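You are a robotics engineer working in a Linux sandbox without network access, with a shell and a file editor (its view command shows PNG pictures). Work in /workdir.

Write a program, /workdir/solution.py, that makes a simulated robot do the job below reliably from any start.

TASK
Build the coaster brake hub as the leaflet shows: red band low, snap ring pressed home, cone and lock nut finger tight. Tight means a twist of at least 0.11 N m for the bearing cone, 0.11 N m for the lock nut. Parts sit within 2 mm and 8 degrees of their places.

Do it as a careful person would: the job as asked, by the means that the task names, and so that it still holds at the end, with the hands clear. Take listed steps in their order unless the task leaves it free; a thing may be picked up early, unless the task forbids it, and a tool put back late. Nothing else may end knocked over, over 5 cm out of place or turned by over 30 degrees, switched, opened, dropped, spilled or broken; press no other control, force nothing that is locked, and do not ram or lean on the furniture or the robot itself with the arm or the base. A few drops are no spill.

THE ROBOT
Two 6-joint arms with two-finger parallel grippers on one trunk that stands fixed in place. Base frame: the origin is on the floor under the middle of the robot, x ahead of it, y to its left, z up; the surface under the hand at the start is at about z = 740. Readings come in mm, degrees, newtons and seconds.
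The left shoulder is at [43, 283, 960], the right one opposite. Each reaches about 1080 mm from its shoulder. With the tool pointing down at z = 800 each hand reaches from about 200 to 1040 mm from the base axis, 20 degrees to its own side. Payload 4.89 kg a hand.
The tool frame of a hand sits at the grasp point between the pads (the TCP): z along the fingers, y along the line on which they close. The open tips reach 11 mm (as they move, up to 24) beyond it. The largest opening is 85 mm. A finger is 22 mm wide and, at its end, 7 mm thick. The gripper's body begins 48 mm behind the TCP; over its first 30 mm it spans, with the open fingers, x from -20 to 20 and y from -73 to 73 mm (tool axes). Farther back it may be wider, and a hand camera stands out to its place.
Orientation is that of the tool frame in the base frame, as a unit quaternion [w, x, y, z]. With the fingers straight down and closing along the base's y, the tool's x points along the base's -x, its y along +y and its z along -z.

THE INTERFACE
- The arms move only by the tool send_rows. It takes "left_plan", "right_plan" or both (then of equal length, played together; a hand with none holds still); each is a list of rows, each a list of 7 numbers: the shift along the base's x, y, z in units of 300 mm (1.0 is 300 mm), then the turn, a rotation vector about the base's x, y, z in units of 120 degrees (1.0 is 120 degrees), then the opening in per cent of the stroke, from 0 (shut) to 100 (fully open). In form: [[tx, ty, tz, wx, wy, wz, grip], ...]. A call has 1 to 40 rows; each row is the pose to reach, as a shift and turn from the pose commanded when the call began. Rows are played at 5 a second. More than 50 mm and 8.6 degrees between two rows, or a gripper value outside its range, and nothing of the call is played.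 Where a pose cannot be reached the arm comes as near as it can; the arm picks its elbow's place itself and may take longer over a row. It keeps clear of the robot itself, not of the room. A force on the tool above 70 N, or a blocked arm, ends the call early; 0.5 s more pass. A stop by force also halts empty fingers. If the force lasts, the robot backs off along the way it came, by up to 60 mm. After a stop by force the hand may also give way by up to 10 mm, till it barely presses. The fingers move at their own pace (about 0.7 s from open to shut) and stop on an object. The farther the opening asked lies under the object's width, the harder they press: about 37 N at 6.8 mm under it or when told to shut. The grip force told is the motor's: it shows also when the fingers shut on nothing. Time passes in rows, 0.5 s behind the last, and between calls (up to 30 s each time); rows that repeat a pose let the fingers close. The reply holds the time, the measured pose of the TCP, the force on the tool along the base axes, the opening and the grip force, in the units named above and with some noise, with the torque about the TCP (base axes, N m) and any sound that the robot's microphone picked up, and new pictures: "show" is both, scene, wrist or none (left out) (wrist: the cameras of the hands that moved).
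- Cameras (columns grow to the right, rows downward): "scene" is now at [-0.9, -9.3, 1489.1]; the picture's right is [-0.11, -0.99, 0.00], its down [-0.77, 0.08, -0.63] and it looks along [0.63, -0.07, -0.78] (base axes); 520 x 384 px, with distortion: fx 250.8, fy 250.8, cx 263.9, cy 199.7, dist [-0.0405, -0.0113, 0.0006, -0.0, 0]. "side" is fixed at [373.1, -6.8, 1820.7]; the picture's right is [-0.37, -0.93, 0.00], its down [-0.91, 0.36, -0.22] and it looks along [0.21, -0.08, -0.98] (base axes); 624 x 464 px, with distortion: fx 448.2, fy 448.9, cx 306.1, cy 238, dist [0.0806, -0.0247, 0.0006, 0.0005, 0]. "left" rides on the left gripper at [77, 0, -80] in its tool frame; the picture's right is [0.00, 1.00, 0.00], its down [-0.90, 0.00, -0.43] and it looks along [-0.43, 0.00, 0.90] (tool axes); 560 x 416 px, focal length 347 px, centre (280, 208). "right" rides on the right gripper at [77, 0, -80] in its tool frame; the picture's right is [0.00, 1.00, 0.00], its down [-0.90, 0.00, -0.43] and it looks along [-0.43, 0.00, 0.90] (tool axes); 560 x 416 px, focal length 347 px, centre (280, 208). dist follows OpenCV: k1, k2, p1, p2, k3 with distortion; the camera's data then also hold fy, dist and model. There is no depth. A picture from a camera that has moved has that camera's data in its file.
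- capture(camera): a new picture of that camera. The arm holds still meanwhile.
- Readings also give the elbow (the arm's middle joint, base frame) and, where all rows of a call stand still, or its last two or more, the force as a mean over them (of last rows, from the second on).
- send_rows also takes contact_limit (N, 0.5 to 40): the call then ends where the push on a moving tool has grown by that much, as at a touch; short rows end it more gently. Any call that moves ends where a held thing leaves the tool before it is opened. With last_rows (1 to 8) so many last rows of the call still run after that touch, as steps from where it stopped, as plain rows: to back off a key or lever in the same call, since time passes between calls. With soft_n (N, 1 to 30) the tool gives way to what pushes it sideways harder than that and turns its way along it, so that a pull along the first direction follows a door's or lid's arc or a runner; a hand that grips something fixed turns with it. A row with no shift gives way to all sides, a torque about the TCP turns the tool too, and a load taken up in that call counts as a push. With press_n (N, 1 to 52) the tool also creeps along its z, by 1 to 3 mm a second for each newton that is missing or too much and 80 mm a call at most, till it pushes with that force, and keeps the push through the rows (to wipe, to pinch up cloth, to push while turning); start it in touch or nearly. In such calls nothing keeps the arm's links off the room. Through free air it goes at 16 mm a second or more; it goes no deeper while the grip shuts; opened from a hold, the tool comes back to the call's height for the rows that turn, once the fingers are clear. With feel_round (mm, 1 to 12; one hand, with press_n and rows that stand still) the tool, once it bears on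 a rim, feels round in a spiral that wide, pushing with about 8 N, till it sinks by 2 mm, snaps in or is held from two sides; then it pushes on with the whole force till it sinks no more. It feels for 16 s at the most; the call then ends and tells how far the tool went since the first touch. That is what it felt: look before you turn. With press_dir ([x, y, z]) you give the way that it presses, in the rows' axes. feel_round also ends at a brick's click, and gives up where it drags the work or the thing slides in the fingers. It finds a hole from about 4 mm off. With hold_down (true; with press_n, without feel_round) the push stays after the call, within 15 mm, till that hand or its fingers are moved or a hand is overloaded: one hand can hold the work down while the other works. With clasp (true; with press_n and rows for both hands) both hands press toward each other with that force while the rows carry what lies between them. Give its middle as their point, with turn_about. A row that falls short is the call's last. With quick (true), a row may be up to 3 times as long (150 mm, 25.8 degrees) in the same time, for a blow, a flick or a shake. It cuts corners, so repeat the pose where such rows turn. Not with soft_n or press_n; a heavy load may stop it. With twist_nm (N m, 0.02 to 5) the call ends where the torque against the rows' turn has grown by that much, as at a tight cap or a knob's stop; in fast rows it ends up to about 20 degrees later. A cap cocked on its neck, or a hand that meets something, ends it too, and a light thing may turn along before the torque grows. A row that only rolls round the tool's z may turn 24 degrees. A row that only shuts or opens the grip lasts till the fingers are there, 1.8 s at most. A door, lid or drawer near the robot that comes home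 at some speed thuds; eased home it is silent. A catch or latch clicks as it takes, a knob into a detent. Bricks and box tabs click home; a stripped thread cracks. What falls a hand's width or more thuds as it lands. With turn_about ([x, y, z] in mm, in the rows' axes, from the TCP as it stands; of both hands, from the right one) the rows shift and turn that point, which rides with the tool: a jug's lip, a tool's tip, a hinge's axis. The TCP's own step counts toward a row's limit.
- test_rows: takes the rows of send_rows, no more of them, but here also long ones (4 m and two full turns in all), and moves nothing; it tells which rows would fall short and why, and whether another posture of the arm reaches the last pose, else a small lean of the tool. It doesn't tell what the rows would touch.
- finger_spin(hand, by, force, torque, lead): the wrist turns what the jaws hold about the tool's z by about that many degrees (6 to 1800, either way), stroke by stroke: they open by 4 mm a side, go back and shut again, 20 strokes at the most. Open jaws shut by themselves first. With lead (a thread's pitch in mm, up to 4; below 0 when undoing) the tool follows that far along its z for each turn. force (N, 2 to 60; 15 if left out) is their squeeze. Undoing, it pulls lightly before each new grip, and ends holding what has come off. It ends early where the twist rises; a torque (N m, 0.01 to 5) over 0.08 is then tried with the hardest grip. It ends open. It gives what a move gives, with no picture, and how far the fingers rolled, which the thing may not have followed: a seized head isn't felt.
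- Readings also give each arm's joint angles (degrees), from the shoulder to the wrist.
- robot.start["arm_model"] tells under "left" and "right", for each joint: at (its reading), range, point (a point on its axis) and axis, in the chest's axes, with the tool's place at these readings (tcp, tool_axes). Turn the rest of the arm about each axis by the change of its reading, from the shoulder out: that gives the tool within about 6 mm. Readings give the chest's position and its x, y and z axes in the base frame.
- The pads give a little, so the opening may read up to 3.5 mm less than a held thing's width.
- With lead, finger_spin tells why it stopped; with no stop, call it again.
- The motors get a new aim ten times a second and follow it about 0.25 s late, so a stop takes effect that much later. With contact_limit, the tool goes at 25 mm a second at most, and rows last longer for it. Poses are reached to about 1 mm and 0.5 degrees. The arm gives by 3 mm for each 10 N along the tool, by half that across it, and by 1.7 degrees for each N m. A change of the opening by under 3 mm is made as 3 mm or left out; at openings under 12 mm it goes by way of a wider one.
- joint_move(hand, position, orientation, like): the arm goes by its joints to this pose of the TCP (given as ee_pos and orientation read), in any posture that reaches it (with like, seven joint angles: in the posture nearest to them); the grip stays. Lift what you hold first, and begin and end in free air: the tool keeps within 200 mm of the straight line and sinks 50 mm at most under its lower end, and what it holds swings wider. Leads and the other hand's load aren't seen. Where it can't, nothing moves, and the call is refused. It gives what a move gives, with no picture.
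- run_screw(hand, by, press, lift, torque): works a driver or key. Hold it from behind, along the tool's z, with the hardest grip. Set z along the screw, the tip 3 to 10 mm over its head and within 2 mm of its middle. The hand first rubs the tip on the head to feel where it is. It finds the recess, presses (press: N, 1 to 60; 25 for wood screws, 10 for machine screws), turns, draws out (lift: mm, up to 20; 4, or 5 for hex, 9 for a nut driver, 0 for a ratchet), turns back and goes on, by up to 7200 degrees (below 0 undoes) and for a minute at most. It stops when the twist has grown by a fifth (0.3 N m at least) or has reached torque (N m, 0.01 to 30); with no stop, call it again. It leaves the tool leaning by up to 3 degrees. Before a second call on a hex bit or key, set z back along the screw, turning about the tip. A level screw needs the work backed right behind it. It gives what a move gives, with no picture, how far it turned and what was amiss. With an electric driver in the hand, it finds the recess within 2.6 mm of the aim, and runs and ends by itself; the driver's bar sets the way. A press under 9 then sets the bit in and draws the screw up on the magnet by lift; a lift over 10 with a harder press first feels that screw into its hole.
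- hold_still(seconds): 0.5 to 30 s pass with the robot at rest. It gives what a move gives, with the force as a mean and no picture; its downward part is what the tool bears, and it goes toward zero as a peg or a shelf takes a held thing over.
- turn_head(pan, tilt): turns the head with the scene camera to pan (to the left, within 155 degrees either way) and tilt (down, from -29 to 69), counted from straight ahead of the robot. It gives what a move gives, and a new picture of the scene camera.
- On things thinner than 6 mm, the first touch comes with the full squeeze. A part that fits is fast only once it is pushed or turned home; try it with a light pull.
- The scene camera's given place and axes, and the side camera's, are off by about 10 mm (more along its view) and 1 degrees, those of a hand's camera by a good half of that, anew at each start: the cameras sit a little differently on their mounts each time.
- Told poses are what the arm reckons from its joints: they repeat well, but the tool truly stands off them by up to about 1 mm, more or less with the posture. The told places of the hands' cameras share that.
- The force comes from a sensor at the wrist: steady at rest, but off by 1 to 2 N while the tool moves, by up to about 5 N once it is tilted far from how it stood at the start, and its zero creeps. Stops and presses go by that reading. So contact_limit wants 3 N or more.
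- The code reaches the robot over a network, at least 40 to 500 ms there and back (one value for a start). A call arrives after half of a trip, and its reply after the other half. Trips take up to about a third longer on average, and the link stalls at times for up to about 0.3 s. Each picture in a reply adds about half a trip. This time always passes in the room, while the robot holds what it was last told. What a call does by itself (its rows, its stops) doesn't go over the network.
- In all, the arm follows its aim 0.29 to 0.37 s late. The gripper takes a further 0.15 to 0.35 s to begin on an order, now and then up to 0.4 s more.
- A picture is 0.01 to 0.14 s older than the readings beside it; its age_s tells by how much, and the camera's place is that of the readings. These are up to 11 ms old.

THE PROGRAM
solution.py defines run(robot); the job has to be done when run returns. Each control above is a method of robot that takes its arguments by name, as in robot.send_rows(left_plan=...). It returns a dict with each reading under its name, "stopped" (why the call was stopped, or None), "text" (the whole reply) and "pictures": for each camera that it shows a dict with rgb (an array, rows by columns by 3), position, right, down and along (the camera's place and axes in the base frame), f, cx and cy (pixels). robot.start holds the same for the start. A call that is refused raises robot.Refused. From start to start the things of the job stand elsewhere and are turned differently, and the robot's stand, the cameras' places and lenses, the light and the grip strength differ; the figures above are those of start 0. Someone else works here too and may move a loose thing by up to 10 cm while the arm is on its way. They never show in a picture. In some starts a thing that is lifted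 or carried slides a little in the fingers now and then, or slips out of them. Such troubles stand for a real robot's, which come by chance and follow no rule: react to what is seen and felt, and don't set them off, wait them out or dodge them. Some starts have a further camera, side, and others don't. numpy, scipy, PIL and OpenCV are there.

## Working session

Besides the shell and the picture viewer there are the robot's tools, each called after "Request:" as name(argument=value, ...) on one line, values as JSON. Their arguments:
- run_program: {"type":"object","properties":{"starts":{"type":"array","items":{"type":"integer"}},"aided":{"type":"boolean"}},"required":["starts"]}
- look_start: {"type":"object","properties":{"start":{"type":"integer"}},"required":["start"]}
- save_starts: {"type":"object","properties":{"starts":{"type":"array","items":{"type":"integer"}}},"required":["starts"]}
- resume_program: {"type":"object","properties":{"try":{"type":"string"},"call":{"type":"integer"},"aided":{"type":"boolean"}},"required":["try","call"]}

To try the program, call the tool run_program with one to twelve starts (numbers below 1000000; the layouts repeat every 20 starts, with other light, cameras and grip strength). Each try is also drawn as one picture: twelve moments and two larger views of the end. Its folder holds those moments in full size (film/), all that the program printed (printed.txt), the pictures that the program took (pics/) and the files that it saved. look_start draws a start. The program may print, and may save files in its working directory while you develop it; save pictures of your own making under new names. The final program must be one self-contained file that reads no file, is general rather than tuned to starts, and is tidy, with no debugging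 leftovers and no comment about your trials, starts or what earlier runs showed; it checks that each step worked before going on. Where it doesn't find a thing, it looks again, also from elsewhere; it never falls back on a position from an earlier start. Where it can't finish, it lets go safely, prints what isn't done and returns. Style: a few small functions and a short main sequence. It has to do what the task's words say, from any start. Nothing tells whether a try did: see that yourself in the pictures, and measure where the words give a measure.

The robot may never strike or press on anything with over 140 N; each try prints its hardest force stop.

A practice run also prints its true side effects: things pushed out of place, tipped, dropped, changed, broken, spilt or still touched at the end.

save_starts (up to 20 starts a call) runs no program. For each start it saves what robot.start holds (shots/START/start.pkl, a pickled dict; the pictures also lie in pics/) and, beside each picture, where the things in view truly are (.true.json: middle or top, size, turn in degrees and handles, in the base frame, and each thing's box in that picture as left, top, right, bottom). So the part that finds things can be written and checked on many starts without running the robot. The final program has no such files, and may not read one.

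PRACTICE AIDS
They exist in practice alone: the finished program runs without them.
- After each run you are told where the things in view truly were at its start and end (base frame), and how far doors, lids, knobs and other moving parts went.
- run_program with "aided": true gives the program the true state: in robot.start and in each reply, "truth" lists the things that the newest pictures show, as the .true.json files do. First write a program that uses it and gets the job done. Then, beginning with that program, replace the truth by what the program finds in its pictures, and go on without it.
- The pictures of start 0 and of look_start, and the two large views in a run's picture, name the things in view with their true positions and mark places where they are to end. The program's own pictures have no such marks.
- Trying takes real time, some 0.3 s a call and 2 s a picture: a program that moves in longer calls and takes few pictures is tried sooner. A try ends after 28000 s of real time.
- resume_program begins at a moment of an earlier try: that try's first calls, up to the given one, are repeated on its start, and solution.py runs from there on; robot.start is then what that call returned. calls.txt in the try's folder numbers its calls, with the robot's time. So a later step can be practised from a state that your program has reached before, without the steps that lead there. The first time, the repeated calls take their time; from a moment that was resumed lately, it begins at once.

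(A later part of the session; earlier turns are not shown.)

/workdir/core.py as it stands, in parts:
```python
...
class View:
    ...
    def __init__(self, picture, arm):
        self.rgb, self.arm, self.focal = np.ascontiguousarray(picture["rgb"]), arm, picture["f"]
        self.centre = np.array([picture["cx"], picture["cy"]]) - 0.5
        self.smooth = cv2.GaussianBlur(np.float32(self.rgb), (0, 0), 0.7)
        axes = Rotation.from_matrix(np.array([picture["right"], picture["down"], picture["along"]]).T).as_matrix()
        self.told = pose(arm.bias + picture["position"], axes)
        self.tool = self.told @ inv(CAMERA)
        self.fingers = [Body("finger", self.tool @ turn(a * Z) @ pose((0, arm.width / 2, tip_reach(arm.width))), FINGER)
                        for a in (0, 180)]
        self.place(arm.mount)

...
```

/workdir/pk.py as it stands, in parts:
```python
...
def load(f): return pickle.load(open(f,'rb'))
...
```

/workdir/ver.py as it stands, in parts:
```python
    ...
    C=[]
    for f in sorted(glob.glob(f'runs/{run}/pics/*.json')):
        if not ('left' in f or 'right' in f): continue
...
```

```bash
cd /workdir; ls runs/064_start131 runs/064_start131/film; grep -n -v "send_rows$" runs/064_start131/calls.txt | sed -n 1,400p | grep -v -E "capture|test_rows" | tail -40; cat src/c_arm.py
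```

```text
runs/064_start131:
calls.txt
film
film.png
pics
printed.txt
solution.py

runs/064_start131/film:
00_0s.png
01_50s.png
02_140s.png
03_204s.png
04_283s.png
05_452s.png
06_637s.png
07_995s.png
08_1211s.png
09_1419s.png
10_1785s.png
11_2012s.png

# ---------------------------------------------------------------- the arms

DOWN = pose(axes=np.diag([-1.0, 1.0, -1.0]))
CAMERA = pose((77, 0, -80), np.array([[0, 1, 0], [-0.9025, 0, -0.4307], [-0.4307, 0, 0.9025]]).T)

# How far ahead the left arm's links have to stay of the trunk and of the other arm at rest: y, and the least x there.
ROBOT_FRONT = (-560, -380, -200, 200, 330), (570, 330, 220, 200, -500)


def hand_pose(at, yaw, pitch=0.0):
    """The fingers point down; a positive pitch lifts them toward the yaw's direction, the camera trailing."""
    return pose(at) @ turn(yaw * Z) @ turn(-pitch * Y) @ DOWN


def tip_reach(width):
    """How far the finger tips lie beyond the TCP."""
    return np.sqrt(57.15 ** 2 - (width / 2 - 5) ** 2) - 32.6


@functools.lru_cache(200)
def hand_balls(width):
    """Balls (x, y, z, radius) that fill the hand, in the tool frame."""
    def fill(a, b, half, radius):
        line = np.linspace(a, b, int(np.hypot(*np.subtract(a, b)) / max(radius, 3)) + 2)
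        return [(x, y, z, radius) for x in np.linspace(-half, half, int(2 * half / max(radius, 4.5)) + 1) for y, z in line]

    y, tip = width / 2, tip_reach(width)
    knuckle = (56 + 0.12 * width, -60 - 0.24 * width)
    finger = np.array(fill((y + 3.5, tip - 3.5), (y + 3.5, tip - 34), 7.5, 3.5)
                      + fill((y + 0.5, tip - 0.5), (y + 6.5, tip - 0.5), 10, 0.5)
                      + fill((y + 9, tip - 10), (y + 9, tip - 36), 5, 4) + fill((y + 7.5, tip - 43), (y + 25, tip - 49), 9, 7)
                      + fill((y + 11, tip - 56), (13, -78), 13, 7) + fill((y + 25, tip - 50), knuckle, 11, 8)
                      + fill(knuckle, (30, -88), 9, 10))
    palm = fill((-20, -58), (20, -58), 11, 10) + fill((-30, -80), (30, -80), 0, 20)
    wrist = [(0, 0, z, 40) for z in range(-128, -280, -25)] + [(x, y, -105, 12) for x, y in polar(26, np.arange(0, 360, 30))]
    wrist += [(x, y, z, 12) for x, y in polar(43, np.arange(90, 271, 22.5)) for z in (-90, -110, -130)]
    camera = [(83, y, -97, 18) for y in (-4, 4)] + [(x, 0, -139 + x / 2, 8) for x in (45, 55, 65)]
    return np.r_[finger, finger * [1, -1, 1, 1], palm, wrist, camera]


def clearance(points, radii, bodies, limit):
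    """Per row of balls, their least gap to the table and the bodies, up to the limit."""
    bottom = points[..., 2] - radii
    gap = np.minimum(bottom.min(1) - TABLE, limit)
    for body in bodies:
        middle = body.middle
        row, ball = np.nonzero(bottom - middle[2] - abs(body.T[2, :3]) @ (body.shape.high - body.shape.middle) < gap[:, None])
        near = np.linalg.norm(points[row, ball] - middle, axis=1) - body.shape.radius - radii[ball] < gap[row]
        if near.any():
            np.minimum.at(gap, row[near], body.distance(points[row[near], ball[near]]) - radii[ball[near]])
    return gap


class Arm:
    def __init__(self, robot, side):
        self.robot, self.side, self.sign = robot, side, 1 if side == "left" else -1
        self.mount, self.bias, self.table_tint = np.zeros(6), np.zeros(3), None
        self.read(robot.start)
        self.aim, self.opening, self.astray = self.T, 85.0, False
        self.held, self.overhang, self.tried = None, 0.0, []
        self.heights = itertools.cycle((1045, 1020, 980))

    def call(self, control, **options):
        try:
            return getattr(self.robot, control)(**options)
        except self.robot.Refused as refusal:
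            raise Failed("%s was refused: %s" % (control, refusal))

    def read(self, reply):
        w, x, y, z = reply[self.side + "_orientation"]
        self.T = pose(self.bias + reply[self.side + "_ee_pos"], Rotation.from_quat([x, y, z, w]).as_matrix())
        self.force = np.array(reply.get(self.side + "_mean force", reply[self.side + "_contact_force"]))
        self.width = reply[self.side + "_width"]
        self.reply = reply
        return reply

    def posture(self, T):
        """For a stack of tool poses: the leeway to the arm's limits, the last joint's angle, and points along the links."""
        def dot(a, b):
            return np.sum(a * b, -1)

        base, tool = np.array([60, 420 * self.sign, 960]), T[:, :3, 2]
        wrist = T[:, :3, 3] - 242 * tool - base
        bearing = np.arctan2(wrist[:, 1], wrist[:, 0]) + self.sign * np.arcsin(134 / np.maximum(np.hypot(*wrist.T[:2]), 134))
        out = np.c_[np.cos(bearing), np.sin(bearing), 0 * bearing]
        across = np.cross(Z, out)
        link = unit(np.cross(tool, across))
        joint = wrist - 100 * link
        x, z = dot(joint, out), joint[:, 2]
        bend = np.arccos(np.clip((x * x + z * z - 425 ** 2 - 392 ** 2) / (2 * 425 * 392), -1, 1))
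        shoulder = np.arctan2(x, z) - np.arctan2(392 * np.sin(bend), 425 + 392 * np.cos(bend))
        nod = np.degrees(shoulder + bend + np.arctan2(link[:, 2], dot(link, out)))
        roll = np.degrees(np.arctan2(dot(np.cross(link, T[:, :3, 0]), tool), -dot(T[:, :3, 0], link)))
        elbow = 425 * (np.sin(shoulder)[:, None] * out + np.cos(shoulder)[:, None] * Z)
        inward = -self.sign * across
        forearm_end = joint - 127 * inward
        lines = ((elbow + 7 * inward, forearm_end, 9), (forearm_end - 20 * inward, joint, 4), (joint - 20 * link, wrist, 4))
        links = base + np.concatenate([np.linspace(a, b, n, axis=1) for a, b, n in lines], 1)
        camera = np.linalg.norm(links[:, :13] - (T[:, :3, :3] @ [83, 0, -97] + T[:, :3, 3])[:, None], axis=-1).min(1)
        ahead = (links[..., 0] - np.interp(self.sign * links[..., 1], *ROBOT_FRONT)).min(1)
        return np.minimum.reduce([np.degrees(bend) - 14, 155 - np.degrees(bend), 215 - nod, nod + 20,
                                  68 - abs(angle(tool, across) - 90), 168 - abs(roll), (camera - 90) / 2, ahead / 2]), roll, links

    def room(self, poses, bodies, width=None, held=None, limit=20.0):
        """The clearance of arm, hand and held part at each tool pose; far below zero where the arm cannot take it."""
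        T, hand = np.array(poses).reshape(-1, 4, 4), hand_balls(self.opening if width is None else width)
        if held is not None:
            hand = np.r_[hand, np.pad(apply(held.T, held.shape.points[::3]), ((0, 0), (0, 1)))]
        leeway, _, links = self.posture(T)
        fine = leeway > min(self.posture(self.aim[None])[0][0] - 2, 0)
        points = np.concatenate([hand[:, :3] @ T[fine, :3, :3].transpose(0, 2, 1) + T[fine, None, :3, 3], links[fine]], 1)
        gaps = np.full(len(T), -99.0)
        gaps[fine] = clearance(points, np.r_[hand[:, 3], np.full(links.shape[1], 50.0)], bodies, limit)
        return gaps

    def between(self, A, B, step=45.0, turn_step=8.0):
        """Poses from A (left out) to B, rolling the way that the last joint allows."""
        lean = [swing(-Z, T[:3, 2]) for T in (A, B)]
        yaw = [heading(-(inv(s) @ T)[:3, 0]) for s, T in zip(lean, (A, B))]
        roll = self.posture(np.array([A, B]))[1]
        spin = roll[1] - roll[0] + wrap(yaw[1] - yaw[0] - roll[1] + roll[0])
        lean = [rotvec(s) for s in lean]
        count = int(max(np.linalg.norm(B[:3, 3] - A[:3, 3]) / step,
                        1.15 * np.hypot(spin, np.linalg.norm(lean[1] - lean[0])) / turn_step)) + 1
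        return [pose(A[:3, 3] * (1 - s) + B[:3, 3] * s) @ turn(lean[0] * (1 - s) + lean[1] * s)
                @ hand_pose((0, 0, 0), yaw[0] + s * spin) for s in np.arange(1, count + 1) / count]

    def play(self, poses, **options):
        """Sends the poses as rows. Returns why the arm stopped early, or None."""
        for first in range(0, len(poses), 40):
            part = poses[first:first + 40]
            rows = [[*((T[:3, 3] - self.aim[:3, 3]) / 300).tolist(), *(rotvec(T @ inv(self.aim)) / 120).tolist(),
                     self.opening / 0.85] for T in part]
            reply = self.read(self.call("send_rows", **{self.side + "_plan": rows}, **options))
            self.aim = part[-1]
            if reply["stopped"] or "press_n" in options:
                self.aim, self.astray = self.T, True
            if reply["stopped"]:
                return reply["stopped"]
        return None

    def line(self, goal, step=45.0, rest=1, **options):
        return self.play(self.between(self.aim, goal, step) + [goal] * rest, **options)

    def go(self, goal, step=45.0):
        """A straight move through free air, corrected until the arm is there."""
        for _ in range(3):
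            self.check(self.line(goal, step, rest=2))
            if self.arrived():
                return
        raise Failed("the %s arm does not reach its goal" % self.side)

    def check(self, stopped):
        if stopped:
            raise Failed("the %s arm was stopped: %s" % (self.side, stopped))

    def arrived(self):
        """After a free move: brings the reckoned aim in line with the readings."""
        shift, spin = self.T[:3, 3] - self.aim[:3, 3], rotvec(self.T @ inv(self.aim))
        there = np.linalg.norm(shift) < (0.7 if self.astray else 1.6) and np.linalg.norm(spin) < (0.25 if self.astray else 0.5)
        if not there:
            self.aim = self.T
        self.astray = False
        return there

    def clear(self, A, B, bodies, need):
        """Whether the straight way from A to B keeps the gap that need asks for at each of its poses."""
        path = np.array(self.between(A, B, 12, 6))
        smooth = np.abs(np.diff(self.posture(path)[1])).max(initial=0) < 40
        return smooth and (self.room(path, bodies, held=self.held) >= need(path[:, :3, 3])).all()

    def route(self, goal, bodies):
        """Waypoints of a clear way to the goal, or None."""
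        def ways_out(T, gap):
            """Ways from T up to the height: straight, or first back along the tool, toward open ground, or righting it."""
            inward = (np.array([520, 170 * self.sign, 0]) - T[:3, 3]) * [1, 1, 0]
            for back, pull, righted in ((0, 0, 0), (50, 0, 0), (0, 0.3, 0), (50, 0.6, 0), (50, 0.3, 1)):
                first = shifted(T, -back * T[:3, 2])
                top = turn(righted * rotvec(swing(T[:3, 2], -Z)), first[:3, 3]) @ first
                way = [T, first, shifted(top, pull * inward + max(height - first[2, 3], 0) * Z)]
                if all(self.clear(A, B, bodies, lambda at: gap) for A, B in zip(way, way[1:])):
                    yield [T] + [B for A, B in zip(way, way[1:]) if np.linalg.norm(A - B) > 1]

        def need(at):
            return np.minimum.reduce([np.minimum(gap + 0.15 * np.linalg.norm(at - T[:3, 3], axis=1), 14) for T, gap in ends])

        ends = [(T, min(0.75 * gap - 0.7, 12))
                for T, gap in zip((self.aim, goal), self.room([self.aim, goal], bodies, held=self.held))]
        if ends[1][1] < -0.7:
            return None
        for height in (850, 890, 920, 945, 970, 1000, 1050, 1100):
            for out, back in itertools.product(*(itertools.islice(ways_out(*end), 2 + 3 * (height > 990)) for end in ends)):
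                if self.clear(out[-1], back[-1], bodies, need):
                    return out[1:] + back[::-1]
        return None

    def travel(self, goal, bodies):
        stops = self.route(goal, bodies)
        if stops is None:
            raise Failed("the %s arm finds no clear way" % self.side)
        self.check(self.play([T for A, B in zip([self.aim] + stops, stops) for T in self.between(A, B) + [B]] + [goal]))
        if not self.arrived():
            self.go(goal)

    def settle(self, goal):
        """Brings the tool closer over the goal than a plain move does."""
        for near_enough in (0.35, 0.45, 0.5, 0.55, 0.6, 0.7, 0.8):
            miss = (self.T - goal)[:3, 3] * [1, 1, 0]
            if np.linalg.norm(miss) < near_enough:
                break
            self.check(self.line(shifted(self.aim, -0.6 * miss)))
        note('   settle', near_enough, (self.T - goal)[:3, 3])  #dev

    def sink(self, height, step=4.0, push=8):
        """Goes straight down to the height, or till it touches. Returns how far above that height it is."""
        stopped = self.line(shifted(self.aim, (height - self.T[2, 3]) * Z), step, contact_limit=push)
        if stopped and "left the tool" in stopped:
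            self.check(stopped)
        note('   sink', (stopped or '')[30:60], '%.1f' % (self.T[2, 3] - height), self.force)  #dev
        return self.T[2, 3] - height

    def wiggle(self, centre, depth=1.8):
        """Slides about on the rim that the tool or its load bears on, until that sinks in or is held from all sides.
        Returns whether it has sunk."""
        rim, free = self.T[2, 3], self.force[:2]
        for radius, count in ((0.9, 6), (1.8, 10), (2.7, 12)):
            blocked = 0
            for way in np.arange(count) * 360 / count:
                self.check(self.line(pose((*(centre[:2, 3] + polar(radius, way)), rim - depth), centre[:3, :3]), rest=2))
                note('     wiggle', radius, way, (self.T - centre)[:2, 3], '%.1f' % (self.T[2, 3] - rim), self.force)  #dev
                if self.T[2, 3] < rim - 0.45 * depth:
                    return True
                blocked += np.linalg.norm(self.force[:2] - free) > 5
            if blocked > count / 2:
                break
        return False

    def rise(self, by, step=12.0):
        """Goes straight up with empty fingers."""
        goal = shifted(self.aim, by * Z)
        if self.line(goal, step):
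            self.go(goal, step)

    def grip(self, opening):
        self.opening = float(np.clip(opening, 0, 85))
        self.play([self.aim] * 3)

    def spin(self, **options):
        reply = self.read(self.call("finger_spin", hand=self.side, **options))
        self.aim, self.opening, self.astray = self.T, self.width, True
        return reply

    def holds(self):
        """Whether the fingers still bear on the part that they took."""
        return self.held is not None and self.width > self.opening + 3

    def photo(self):
        return View(self.call("capture", camera=self.side)["pictures"][self.side], self)
```

View /workdir/runs/064_start127/film.png

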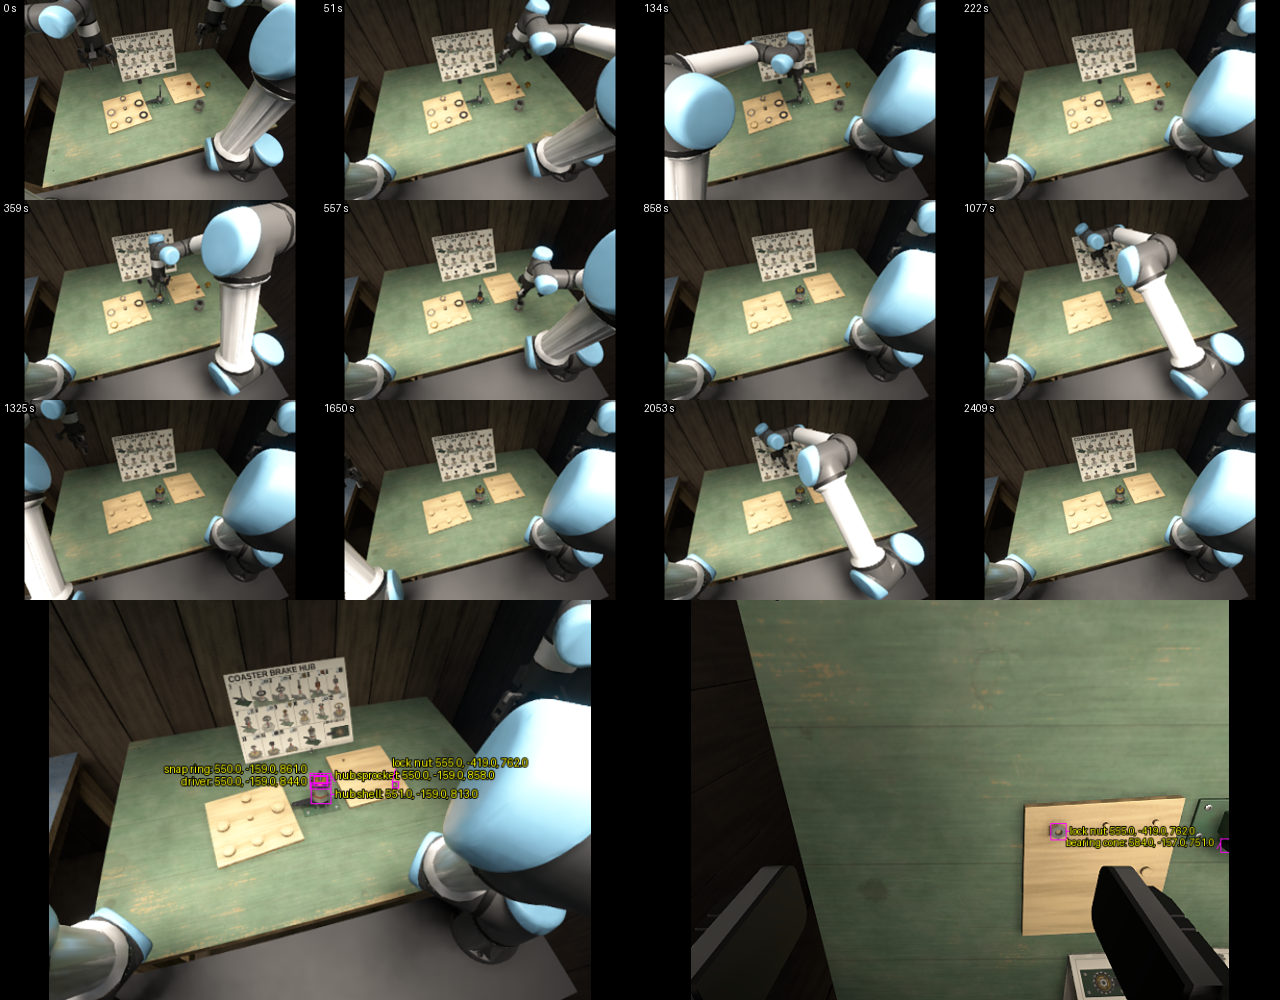

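```bash
cd /workdir && cat > crop.py <<'E'
"""python3 crop.py RUN x,y,z FROM TO [halfwidth mm] -> v/m.png crops of hand pictures around a point"""
import sys,glob,json,cv2,numpy as np
run=sys.argv[1]; P=np.array([*map(float,sys.argv[2].split(','))]); a,b=int(sys.argv[3]),int(sys.argv[4]); hw=float(sys.argv[5]) if len(sys.argv)>5 else 45
C=[]
for f in sorted(glob.glob(f'runs/{run}/pics/*.json'),key=lambda f:int(f.split('/')[-1].split('_')[0])):
    n=int(f.split('/')[-1].split('_')[0])
    if not a<=n<=b or not ('left' in f or 'right' in f): continue
    j=json.load(open(f)); e=np.array(j['position']); R=np.array([j['right'],j['down'],j['along']])
    p=R@(P-e)
    if p[2]<50: continue
    u=p[:2]/p[2]*j['f']+[j['cx'],j['cy']]
    if not(0<u[0]<560 and 0<u[1]<416): continue
    im=cv2.imread(f[:-4]+'png'); s=p[2]/j['f']*100/hw
    c=cv2.warpAffine(im,np.array([[s,0,100-u[0]*s],[0,s,100-u[1]*s]]),(200,200),flags=cv2.INTER_CUBIC)
    c=np.uint8(255*(c/255.)**0.75); cv2.putText(c,'%s %d'%(f.split('/')[-1][:-5],p[2]),(2,12),0,0.4,(0,255,255),1); C.append(c)
print(len(C)); C=C[:28]
while len(C)%7: C.append(np.zeros((200,200,3),np.uint8))
cv2.imwrite('v/m.png',np.vstack([np.hstack(C[i:i+7]) for i in range(0,len(C),7)]))
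E
awk '$2>800 && $2<1000' runs/064_start127/calls.txt | awk '{printf "%s:%s:%s ", $1,$2,substr($4,1,4)}' | cut -c1-2500; echo; python3 crop.py 064_start127 802,-189,751 480 700
```

```text
421:800.4:send 422:800.5:capt 423:805.9:send 424:808.6:send 425:808.6:capt 426:809.9:send 427:811.9:send 428:813.7:send 429:815.4:send 430:818.2:send 431:821.3:send 432:821.3:capt 433:824.1:send 434:825.1:send 435:827.8:send 436:829.0:send 437:830.2:send 438:831.5:send 439:833.1:send 440:834.7:send 441:836.1:send 442:837.7:send 443:838.9:send 444:839.0:capt 445:841.1:send 446:841.1:capt 447:846.3:send 448:849.6:send 449:849.8:capt 450:851.9:send 451:852.0:capt 452:857.9:send 453:859.5:send 454:864.4:send 455:864.4:capt 456:865.7:send 457:867.7:send 458:869.6:send 459:872.0:send 460:874.8:send 461:878.5:send 462:878.5:capt 463:880.2:send 464:882.8:send 465:883.9:send 466:884.9:send 467:887.5:send 468:888.9:send 469:890.6:send 470:892.0:send 471:893.2:send 472:895.5:send 473:897.1:send 474:898.2:send 475:899.2:send 476:900.2:send 477:901.2:send 478:902.3:send 479:907.4:send 480:910.0:send 481:913.2:send 482:915.9:send 483:917.1:send 484:919.6:send 485:921.3:send 486:924.5:send 487:925.7:send 488:929.5:send 489:929.5:capt 490:931.6:send 491:931.7:capt 492:939.9:send 493:941.5:send 494:946.2:send 495:946.2:capt 496:947.5:send 497:949.5:send 498:951.4:send 499:953.0:send 500:955.8:send 501:958.1:send 502:959.4:send 503:960.6:send 504:962.2:send 505:964.7:send 506:967.7:send 507:968.9:send 508:970.8:send 509:972.4:send 510:972.5:capt 511:974.9:send 512:975.0:capt 513:977.1:send 514:978.4:send 515:978.5:capt 516:981.5:send 517:982.8:send 518:982.8:capt 519:987.3:send 520:987.3:capt 521:990.4:send 522:990.5:capt 523:993.7:send 524:993.8:capt 525:995.7:send 526:995.7:capt 527:998.6:send 528:998.7:capt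 

39
```

View /workdir/v/m.png

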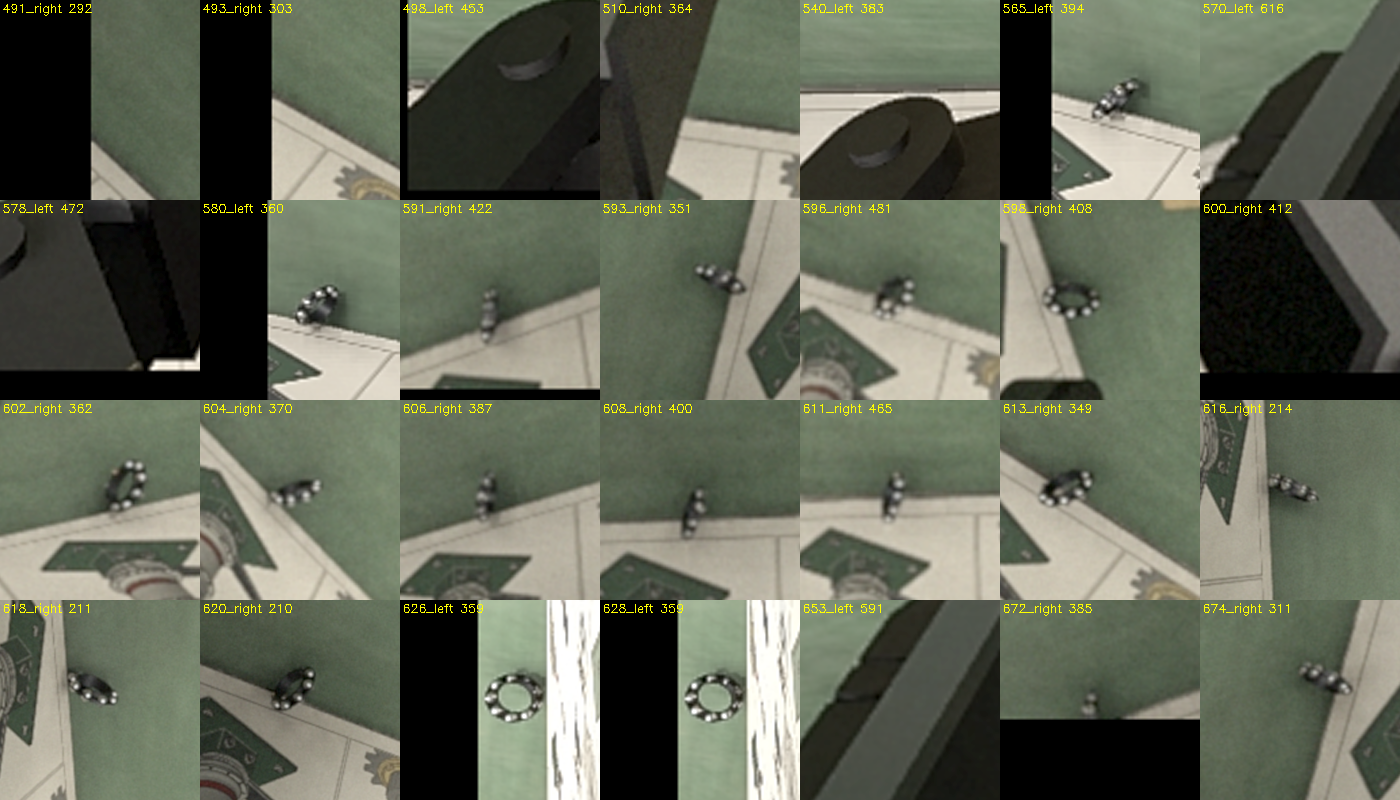

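```bash
cd /workdir && cat src/g_bench.py
```

```text
# ---------------------------------------------------------------- looking and fetching

# Hand poses from which an arm sees its side of the table: x, y, yaw (both mirrored for the right arm) and pitch.
OVERVIEW = [(440, 430, 0, -10), (420, 120, 0, -12), (590, 50, 20, -12), (600, 230, 85, -5), (560, 300, -30, 20),
            (600, 330, -90, 0), (640, 490, -15, -15), (800, 420, 10, -15), (790, 230, -50, -5), (740, 80, 15, -8)]
BAND_PITCHES = (22, 34)  # from these the camera sees past the flange onto the shell's band
AXLE_TOP = TABLE + SHAPES["fixture"].high[2]


def view_pose(target, distance, yaw, pitch):
    """The hand pose that has the target a little above the middle of its picture."""
    T = hand_pose((0, 0, 0), yaw, pitch)
    camera = T @ CAMERA @ turn(4 * X)
    return shifted(T, target - distance * camera[:3, 2] - camera[:3, 3])


def at_rest(kind, T):
    """How a part ends up that is let go in a pose: one that leans stands up, and a shoe on its side rolls onto its back."""
    if abs(T[2, 2]) > 0.9:
        return turn(rotvec(swing(T[:3, 2], T[2, 2] * Z)), T[:3, 3]) @ T
    roll = rotvec(swing(T[:3, 0], -Z)) * (kind == "brake shoe")
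    return shifted(turn(roll, T[:3, 3]) @ T, np.cross(np.radians(roll), SHAPES[kind].high[0] * Z))


class Bench:
    """The two arms, and what is known about the things in front of them."""

    def __init__(self, robot):
        self.arms = [Arm(robot, side) for side in ("left", "right")]
        self.furniture, self.loose, self.built = [], [], []
        self.fixture = self.table = None

    def bodies(self, but=None):
        return [body for body in self.furniture + self.loose + self.built if body is not but]

    def park(self, but=None):
        for arm in self.arms:
            home = hand_pose((380, 560 * arm.sign, 1100), 0)
            if arm is not but and np.linalg.norm(arm.aim - home) > 5:
                arm.travel(home, self.bodies())

    def overview(self, arm):
        """Pictures of the arm's side of the table, from another height than the last time."""
        self.park(but=arm)
        views, height = [], next(arm.heights)
        for x, y, yaw, pitch in OVERVIEW:
            goal = hand_pose((x, y * arm.sign, height), yaw * arm.sign, pitch)
            if arm.room([goal], self.bodies())[0] > 10:
                arm.travel(goal, self.bodies())
                if arm.opening < 85:
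                    arm.grip(85)
                views.append(arm.photo())
        return views

    def look(self, arm, target, count=2, distance=190, pitches=(-25, -10, 5, 20), yaws=range(-120, 121, 30)):
        """Pictures of a place from directions that differ, with nothing in between."""
        self.park(but=arm)
        bodies, views = self.bodies(), []
        poses = [view_pose(target, distance + back, yaw, pitch) for back in (0, 35, 80) for pitch in pitches for yaw in yaws]
        gaps = np.minimum(arm.room(poses, bodies), arm.room(poses, bodies, 70))
        poses = [T for T, gap in zip(poses, gaps) if gap > 10 and T[2, 3] > 850]
        eyes = np.array([(T @ CAMERA)[:3, 3] for T in poses]).reshape(-1, 3)
        around = target + np.c_[polar(12, np.arange(0, 360, 60)), np.zeros(6)]
        others = [body for body in bodies if min(body.distance(target[None])[0], np.linalg.norm(body.middle - target)) > 12]
        hidden = np.array([sum(body.hides(around, eye).mean() for body in others) for eye in eyes])
        for _ in range(count):
            spread = np.min([angle(eyes - target, view.eye - target) for view in views] or [-angle(eyes - target, Z) / 2], 0)
            effort = np.array([np.linalg.norm(rotvec(T @ inv(arm.aim))) for T in poses])
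            merit = 1.5 * np.minimum(spread, 30) - effort / 6 - np.linalg.norm(eyes - target, axis=1) / 4 - 60 * hidden
            merit -= 50 * (bool(views) & (spread < 10))
            goal = next((poses[k] for k in np.argsort(-merit)[:8] if arm.route(poses[k], bodies)), None)
            if goal is None:
                raise Failed("the %s arm finds no place to look from" % arm.side)
            arm.travel(goal, bodies)
            views.append(arm.photo())
        return views

    def survey(self):
        """Calibrates the cameras, finds everything, and brings both arms to agree on where the axle is."""
        views = []
        for arm in self.arms:
            views.append(self.overview(arm))
            calibrate(arm, views[-1])
        self.table = find_table(views[0] + views[1])
        self.furniture, self.loose = find_furniture(views[0] + views[1], self.table), []
        self.fixture = self.furniture[2]
        self.take_stock(views[0] + views[1])
        for arm, far in zip(self.arms[::-1], views[::-1]):
            near = self.look(arm, self.fixture.T[:3, 3] + 80 * Z, 5, 170, (-20, 0, 20))
            calibrate(arm, far + near)
            seen = Body("fixture", self.fixture.T)
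            if fit(seen, near, freedom([3, 3, 3], [0, 0, 1]), self.loose) < 0.25:
                raise Failed("the axle is not to be seen clearly")
            off = (self.fixture.T - seen.T)[:3, 3] * [1, 1, 0]
            arm.bias, arm.aim, arm.T = arm.bias + off, shifted(arm.aim, off), shifted(arm.T, off)
            note(arm.side, 0, arm.mount); note('  fixture', seen.T[:3, 3], 'bias', arm.bias)  #dev

    def lacking(self):
        """The kinds of the parts that are neither built in nor known to lie somewhere, the largest first."""
        kinds = [step.kind for step in STEPS[len(self.built):]]
        for part in self.loose:
            kinds.remove(part.kind)
        return sorted(kinds, key=lambda kind: -SHAPES[kind].radius)

    def take_stock(self, views):
        """Finds the parts that are not built in yet: where they were last seen, on their seats, or anywhere."""
        self.loose = [part for part in self.loose if not missing(part, views, self.bodies(but=part))]
        for board in self.furniture[:2]:
            for kind, seat, _ in SEATS[board.kind]:
                part = Body(kind, board.T @ pose(seat))
                if kind in self.lacking() and evidence(part, views, self.bodies())[1] > 0.25:
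                    self.loose.append(part)
                note('  seat', kind, np.array(evidence(part, views, self.bodies(but=part))))  #dev
        for kind in self.lacking():
            part, merit = search(kind, views, self.bodies(), self.table)[0]
            if merit > 0.9:
                self.loose.append(part)
            note('  found', kind, '%.2f' % merit, *((part.middle, 'tilt %.0f' % angle(part.T[:3, 2], Z)) if part else ()))  #dev

    def look_closer(self, kind, views):
        """Goes to see the places where the views may show a part that has not been found."""
        for part, merit in search(kind, views, self.bodies(), self.table)[:3]:
            if merit > 0.3 and kind in self.lacking():
                near = self.look(self.nearer_arm(part.middle), part.middle, 3)
                seen, merit = recognise(kind, near, part.middle, self.bodies(), 14)
                note('  closer %.2f' % merit, part.middle, seen and seen.middle)  #dev
                if merit > 0.85:
                    self.loose.append(seen)

    def on_axle(self, part):
        return np.linalg.norm((part.middle - self.fixture.T[:3, 3])[:2]) < 18

    def lose(self, part):
        self.loose.remove(part)
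        raise Failed("the %s is no longer where it was" % part.kind)

    def nearer_arm(self, point):
        return self.arms[0] if point[1] > 30 else self.arms[1]

    def inspect(self, part):
        """Takes a close look at a part and its neighbours."""
        views = self.look(self.nearer_arm(part.middle), part.middle)
        if part.kind == "hub shell":
            views += self.look(self.nearer_arm(part.middle), part.middle, 1, pitches=BAND_PITCHES)
        found, merit = recognise(part.kind, views, part.middle, self.bodies(but=part), guess=part.T)
        if 0.4 < merit < 1.1:
            views += self.look(self.nearer_arm(found.middle), found.middle, 3, 220)
            found, merit = recognise(part.kind, views, found.middle, self.bodies(but=part), 24, part.T)
        found and note('  inspect %.2f' % merit, found.middle, found.middle - part.middle, 'tilt %.1f' % angle(found.T[:3, 2], Z), 'yaw %.0f' % heading(found.T[:3, 0]), ['%.2f/%d' % (m, angle(b.T[:3, 2], Z)) for b, m in found.alts[1:5]])  #dev
        if merit < 0.85:
            self.lose(part)
        part.T = found.T
        if part.kind == "hub sprocket":
            fit_spin(part, views, self.bodies(but=part), SPINS[part.kind])
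        for other in self.loose:
            neighbour = other is not part and np.linalg.norm(other.middle - part.middle) < 130
            if neighbour and missing(other, views, self.bodies(but=other)):
                self.lose(other)

    def free_spots(self, kind, near, least_x=370):
        """Places to put a part down: its free pedestals, or else places on the table or a board with much room around them."""
        spots = [apply(self.furniture[0].T, seat) for name, seat, _ in SEATS["ring board"] if name == kind]
        spots = [spot for spot in spots if all(part.distance(spot[None])[0] > 40 for part in self.loose)]
        if spots:
            return spots
        spots = ground(GRID[::13, ::13][(self.table[::13, ::13] > 70)], self.furniture)
        spots = spots[(spots[:, 0] > least_x) & (spots[:, 0] < 780) & (abs(spots[:, 1]) < 480)]
        rims = spots[:, None] + np.c_[polar(40, np.arange(0, 360, 30)), np.zeros(12)]
        spots = spots[(ground(rims, self.furniture)[..., 2] == spots[:, 2:]).all(1)]
        board = self.furniture[1]
        room = np.min([body.distance(spots) for body in self.bodies(but=board)]
                      + [peg.distance(apply(inv(board.T), spots)) for peg in board.shape.layers[1:]], 0)
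        merit, chosen = np.where(room > 35, np.minimum(room, 110) - np.linalg.norm(spots - near, axis=1) / 10, -999), []
        while len(chosen) < 4 and merit.max() > -999:
            chosen.append(spots[merit.argmax()])
            merit[np.linalg.norm(spots - chosen[-1], axis=1) < 90] = -999
        return chosen

    def placings(self, part, turns, least_x=370):
        """The poses in which a part, turned in one of the given ways, bears on a free spot."""
        return [shifted(T, spot - apply(T, part.shape.middle) * [1, 1, 0] - apply(T, part.shape.points)[:, 2].min() * Z)
                for spot in self.free_spots(part.kind, part.middle, least_x) for T in turns]

    def way_to_stand(self, part):
        """A way to stand a part up on a free spot or else to lay it down there so that this can be done next; or None."""
        spins = [turn(a * Z) for a in ((0, 180) if part.kind == "brake shoe" else range(0, 360, 15))]
        yaws = [turn(a * Z) for a in range(0, 360, 30)]
        if part.kind == "brake shoe" and part.T[2, 0] > 0.5:
            lying = [yaw @ turn(90 * Y) @ turn(roll * Z) for yaw in yaws for roll in (-76, 76, -52, 52)]
        elif part.T[2, 2] < -0.5:
            lying = [yaw @ turn(90 * Y) @ spin for yaw in yaws[3:10] for spin in spins]
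        else:
            lying = [yaw @ turn(-heading(part.T[:3, 2]) * Z) @ pose(axes=unspun(part)[:3, :3])
                     for yaw in yaws[5:8] if part.T[2, 2] < 0.7]
        leaning, lying = [yaw @ turn(13 * Y) @ spin for yaw in yaws for spin in spins], self.placings(part, lying, 520)
        for goals in (self.placings(part, yaws), self.placings(part, leaning), lying, [shifted(T, 4 * Z) for T in lying]):
            way = goals and plan(self.arms, part, goals, self.bodies(but=part))
            if way:
                return way
        return None

    def drag(self, part):
        """Draws a part into the open with the shut finger tips, pressing lightly on its top."""
        found = plan_drag(self.arms, part, self.bodies(but=part))
        if not found:
            self.loose.remove(part)
            raise Failed("the %s can be neither gripped nor moved" % part.kind)
        arm, tool, shift = found
        note('  drag', arm.side, tool[:3, 3], 'tilt %.0f yaw %.0f' % (angle(tool[:3, 2], -Z), heading(-tool[:3, 0])), shift)  #dev
        self.park(but=arm)
        arm.grip(0)
        arm.tried.append(tool)
        arm.travel(shifted(tool, 30 * Z), self.bodies())
        if arm.sink(tool[2, 3] + 5) > 2:
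            raise Failed("the fingers meet something above the %s" % part.kind)
        arm.sink(max(tool[2, 3] - 5, tool[2, 3] - 2 * (part.middle[2] - part.lowest) + 0.5), 0.7, 4)
        start = arm.T
        arm.line(shifted(arm.aim, shift), 3, press_n=4, press_dir=[0, 0, -1])
        note('  dragged', (arm.T - start)[:3, 3], arm.reply['stopped'])  #dev
        part.T = shifted(part.T, (arm.T - start)[:3, 3] * [1, 1, 0])
        arm.rise(40)

    def pick(self, part, way):
        arm, grasp, others = way.arm, way.grasp, self.bodies(but=part)
        note('  plan', arm.side, 'pitch', grasp.pitch, 'width', grasp.width, 'held', way.held[:3, 3], 'yaws %.0f %.0f' % (heading(-(way.start @ inv(way.held))[:3, 0]), heading(-(way.goal @ inv(way.held))[:3, 0])), 'tilts %.0f %.0f' % tuple(angle((T @ inv(way.held))[:3, 2], -Z) for T in (way.start, way.goal)), way.goal[:3, 3])  #dev
        self.park(but=arm)
        arm.grip(grasp.span + 9)
        arm.overhang, part.T = grasp.span - grasp.width, way.start
        arm.tried += [way.start @ inv(way.held), way.goal @ inv(way.held)]
        arm.travel(shifted(part.T @ inv(way.held), 40 * Z), self.bodies())
        view = arm.photo()
        if fit(part, [view], freedom([0.7, 0.7, 0], [0, 0, 1]), others, (5, 3, 2, 1.5)) < 0.2 and missing(part, [view], others):
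            arm.tried.pop()
            self.lose(part)
        note('  hover', (part.T - way.start)[:3, 3])  #dev
        goal = part.T @ inv(way.held)
        arm.go(shifted(goal, 25 * Z))
        if arm.sink(goal[2, 3] + 3) > 1.5 or arm.sink(goal[2, 3] - 0.2, 0.8, 5) > 1.7:
            raise Failed("the fingers meet something beside the %s" % part.kind)
        at = arm.T
        arm.grip(grasp.width - 8)
        note('  grip', arm.width, (at - goal)[:3, 3], arm.force)  #dev
        if abs(arm.width - grasp.width) > 3.5:
            raise Failed("the %s is not between the fingers" % part.kind)
        arm.held = Body(part.kind, inv(at) @ part.T)
        arm.held.T = shifted(arm.held.T, (way.held - arm.held.T)[1, 3] * Y)
        self.loose.remove(part)
        self.lift(arm, 40)

    def lift(self, arm, least):
        """Raises the held part: right off the axle if it is on that, else clear of what stands beside it."""
        part = Body(arm.held.kind, arm.aim @ arm.held.T)
        if self.on_axle(part):
            least = max(AXLE_TOP + 12 - part.lowest, least)
        else:
            shift = way_out(arm, self.bodies())
            if shift.any():
                note('  way out', shift)  #dev
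                arm.check(arm.play([shifted(arm.aim, s * shift + 2.5 * Z) for s in (0, 0, 0.3, 0.6, 1, 1)], contact_limit=25))
        arm.check(arm.line(shifted(arm.aim, least * Z), 5, contact_limit=25))

    def see_held(self, arm):
        """Measures how the part sits between the fingers now: as it was taken, unless it has clearly slid."""
        view = arm.photo()
        axes, start = view.tool[:3, :3], view.tool @ arm.held.T
        pivot, best = apply(view.tool, (tip_reach(arm.width) - 4) * Z), Body(arm.held.kind, start)
        top = fit(best, [view], freedom([1, 1, 0.15], [0.5, 0.5, 0.5]), (), (5, 3, 2, 1.5)) + 0.17
        first = top - 0.17; alt = 0  #dev
        toothed = arm.held.kind == "hub sprocket"
        for x, z, lean, spin in itertools.product((0, -3, 3), (0, 3, 6), (0, -9, 9), (0, -4, 4) if toothed else (0,)):
            part = Body(arm.held.kind, pose(axes @ [x, 0, z]) @ turn(lean * axes[:, 1], pivot) @ start @ turn(spin * Z))
            share = fit(part, [view], freedom([1, 0.5, 1], [2, 2, 2] if toothed else [0.3, 2, 0.3], axes))
            alt = max(alt, share)  #dev
            if share > top:
                top, best = share, part
        note('  in hand %.2f (slid %.2f)' % (first, alt), (best.T - start)[:3, 3] @ axes, rotvec(best.T @ inv(start)) @ axes, 'width', arm.width, 'SLID' * int(alt > first + 0.17), true_held(arm, view, best))  #dev
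        arm.held.T = inv(view.tool) @ best.T

    def let_go(self, arm):
        """Opens the fingers and draws them up."""
        arm.held = None
        arm.grip(arm.width + arm.overhang + 8)
        arm.rise(15, 4)
        arm.rise(25)

    def set_down(self, arm, goal):
        arm.travel(shifted(goal @ inv(arm.held.T), 25 * Z), self.bodies())
        self.see_held(arm)
        tool = goal @ inv(arm.held.T)
        arm.go(shifted(tool, 6 * Z), 10)
        arm.sink(tool[2, 3] - 2, 1, 4)
        self.loose.append(Body(arm.held.kind, at_rest(arm.held.kind, goal)))
        self.let_go(arm)

    def put_aside(self, arm):
        """Lifts the held part clear and puts it on a free spot, the way up that it is held."""
        self.lift(arm, 5)
        part = Body(arm.held.kind, arm.aim @ arm.held.T)
        goals = np.array(self.placings(part, [turn(a * Z) @ pose(axes=part.T[:3, :3]) for a in range(0, 360, 30)]))
        if not len(goals):
            raise Failed("there is no room to put the %s down" % part.kind)
        tools = pose(2 * Z) @ goals @ inv(arm.held.T)
        merits = rate(arm, tools, self.bodies(), arm.width, arm.width + arm.overhang, 2)
        best = next((k for k in np.argsort(-merits)[:8] if arm.route(shifted(tools[k], 23 * Z), self.bodies())), 0)
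        self.set_down(arm, goals[best])

    def rearrange(self, part):
        """One move toward having the part stand upright in the open."""
        way = self.way_to_stand(part)
        if way:
            self.pick(part, way)
            self.set_down(way.arm, way.goal)
            del way.arm.tried[-2:]
        elif self.on_axle(part):
            raise Failed("the %s cannot be taken off the axle" % part.kind)
        else:
            self.drag(part)

    def fetch(self, kind, goals):
        """Takes up a part of that kind so that it can go to one of the goals, freeing it or standing it up first if need be."""
        for _ in range(7):
            parts = [part for part in self.loose if part.kind == kind]
            if not parts:
                raise Failed("no %s is to be seen" % kind)
            part = max(parts, key=lambda part: part.T[2, 2] + 3 * self.on_axle(part))
            if not self.on_axle(part):
                self.inspect(part)
            way = plan(self.arms, part, goals, self.bodies(but=part), 45) if part.T[2, 2] > 0.9 else None
            if way:
                self.pick(part, way)
                return way
            self.rearrange(part)
        raise Failed("the %s does not stay upright" % kind)
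```

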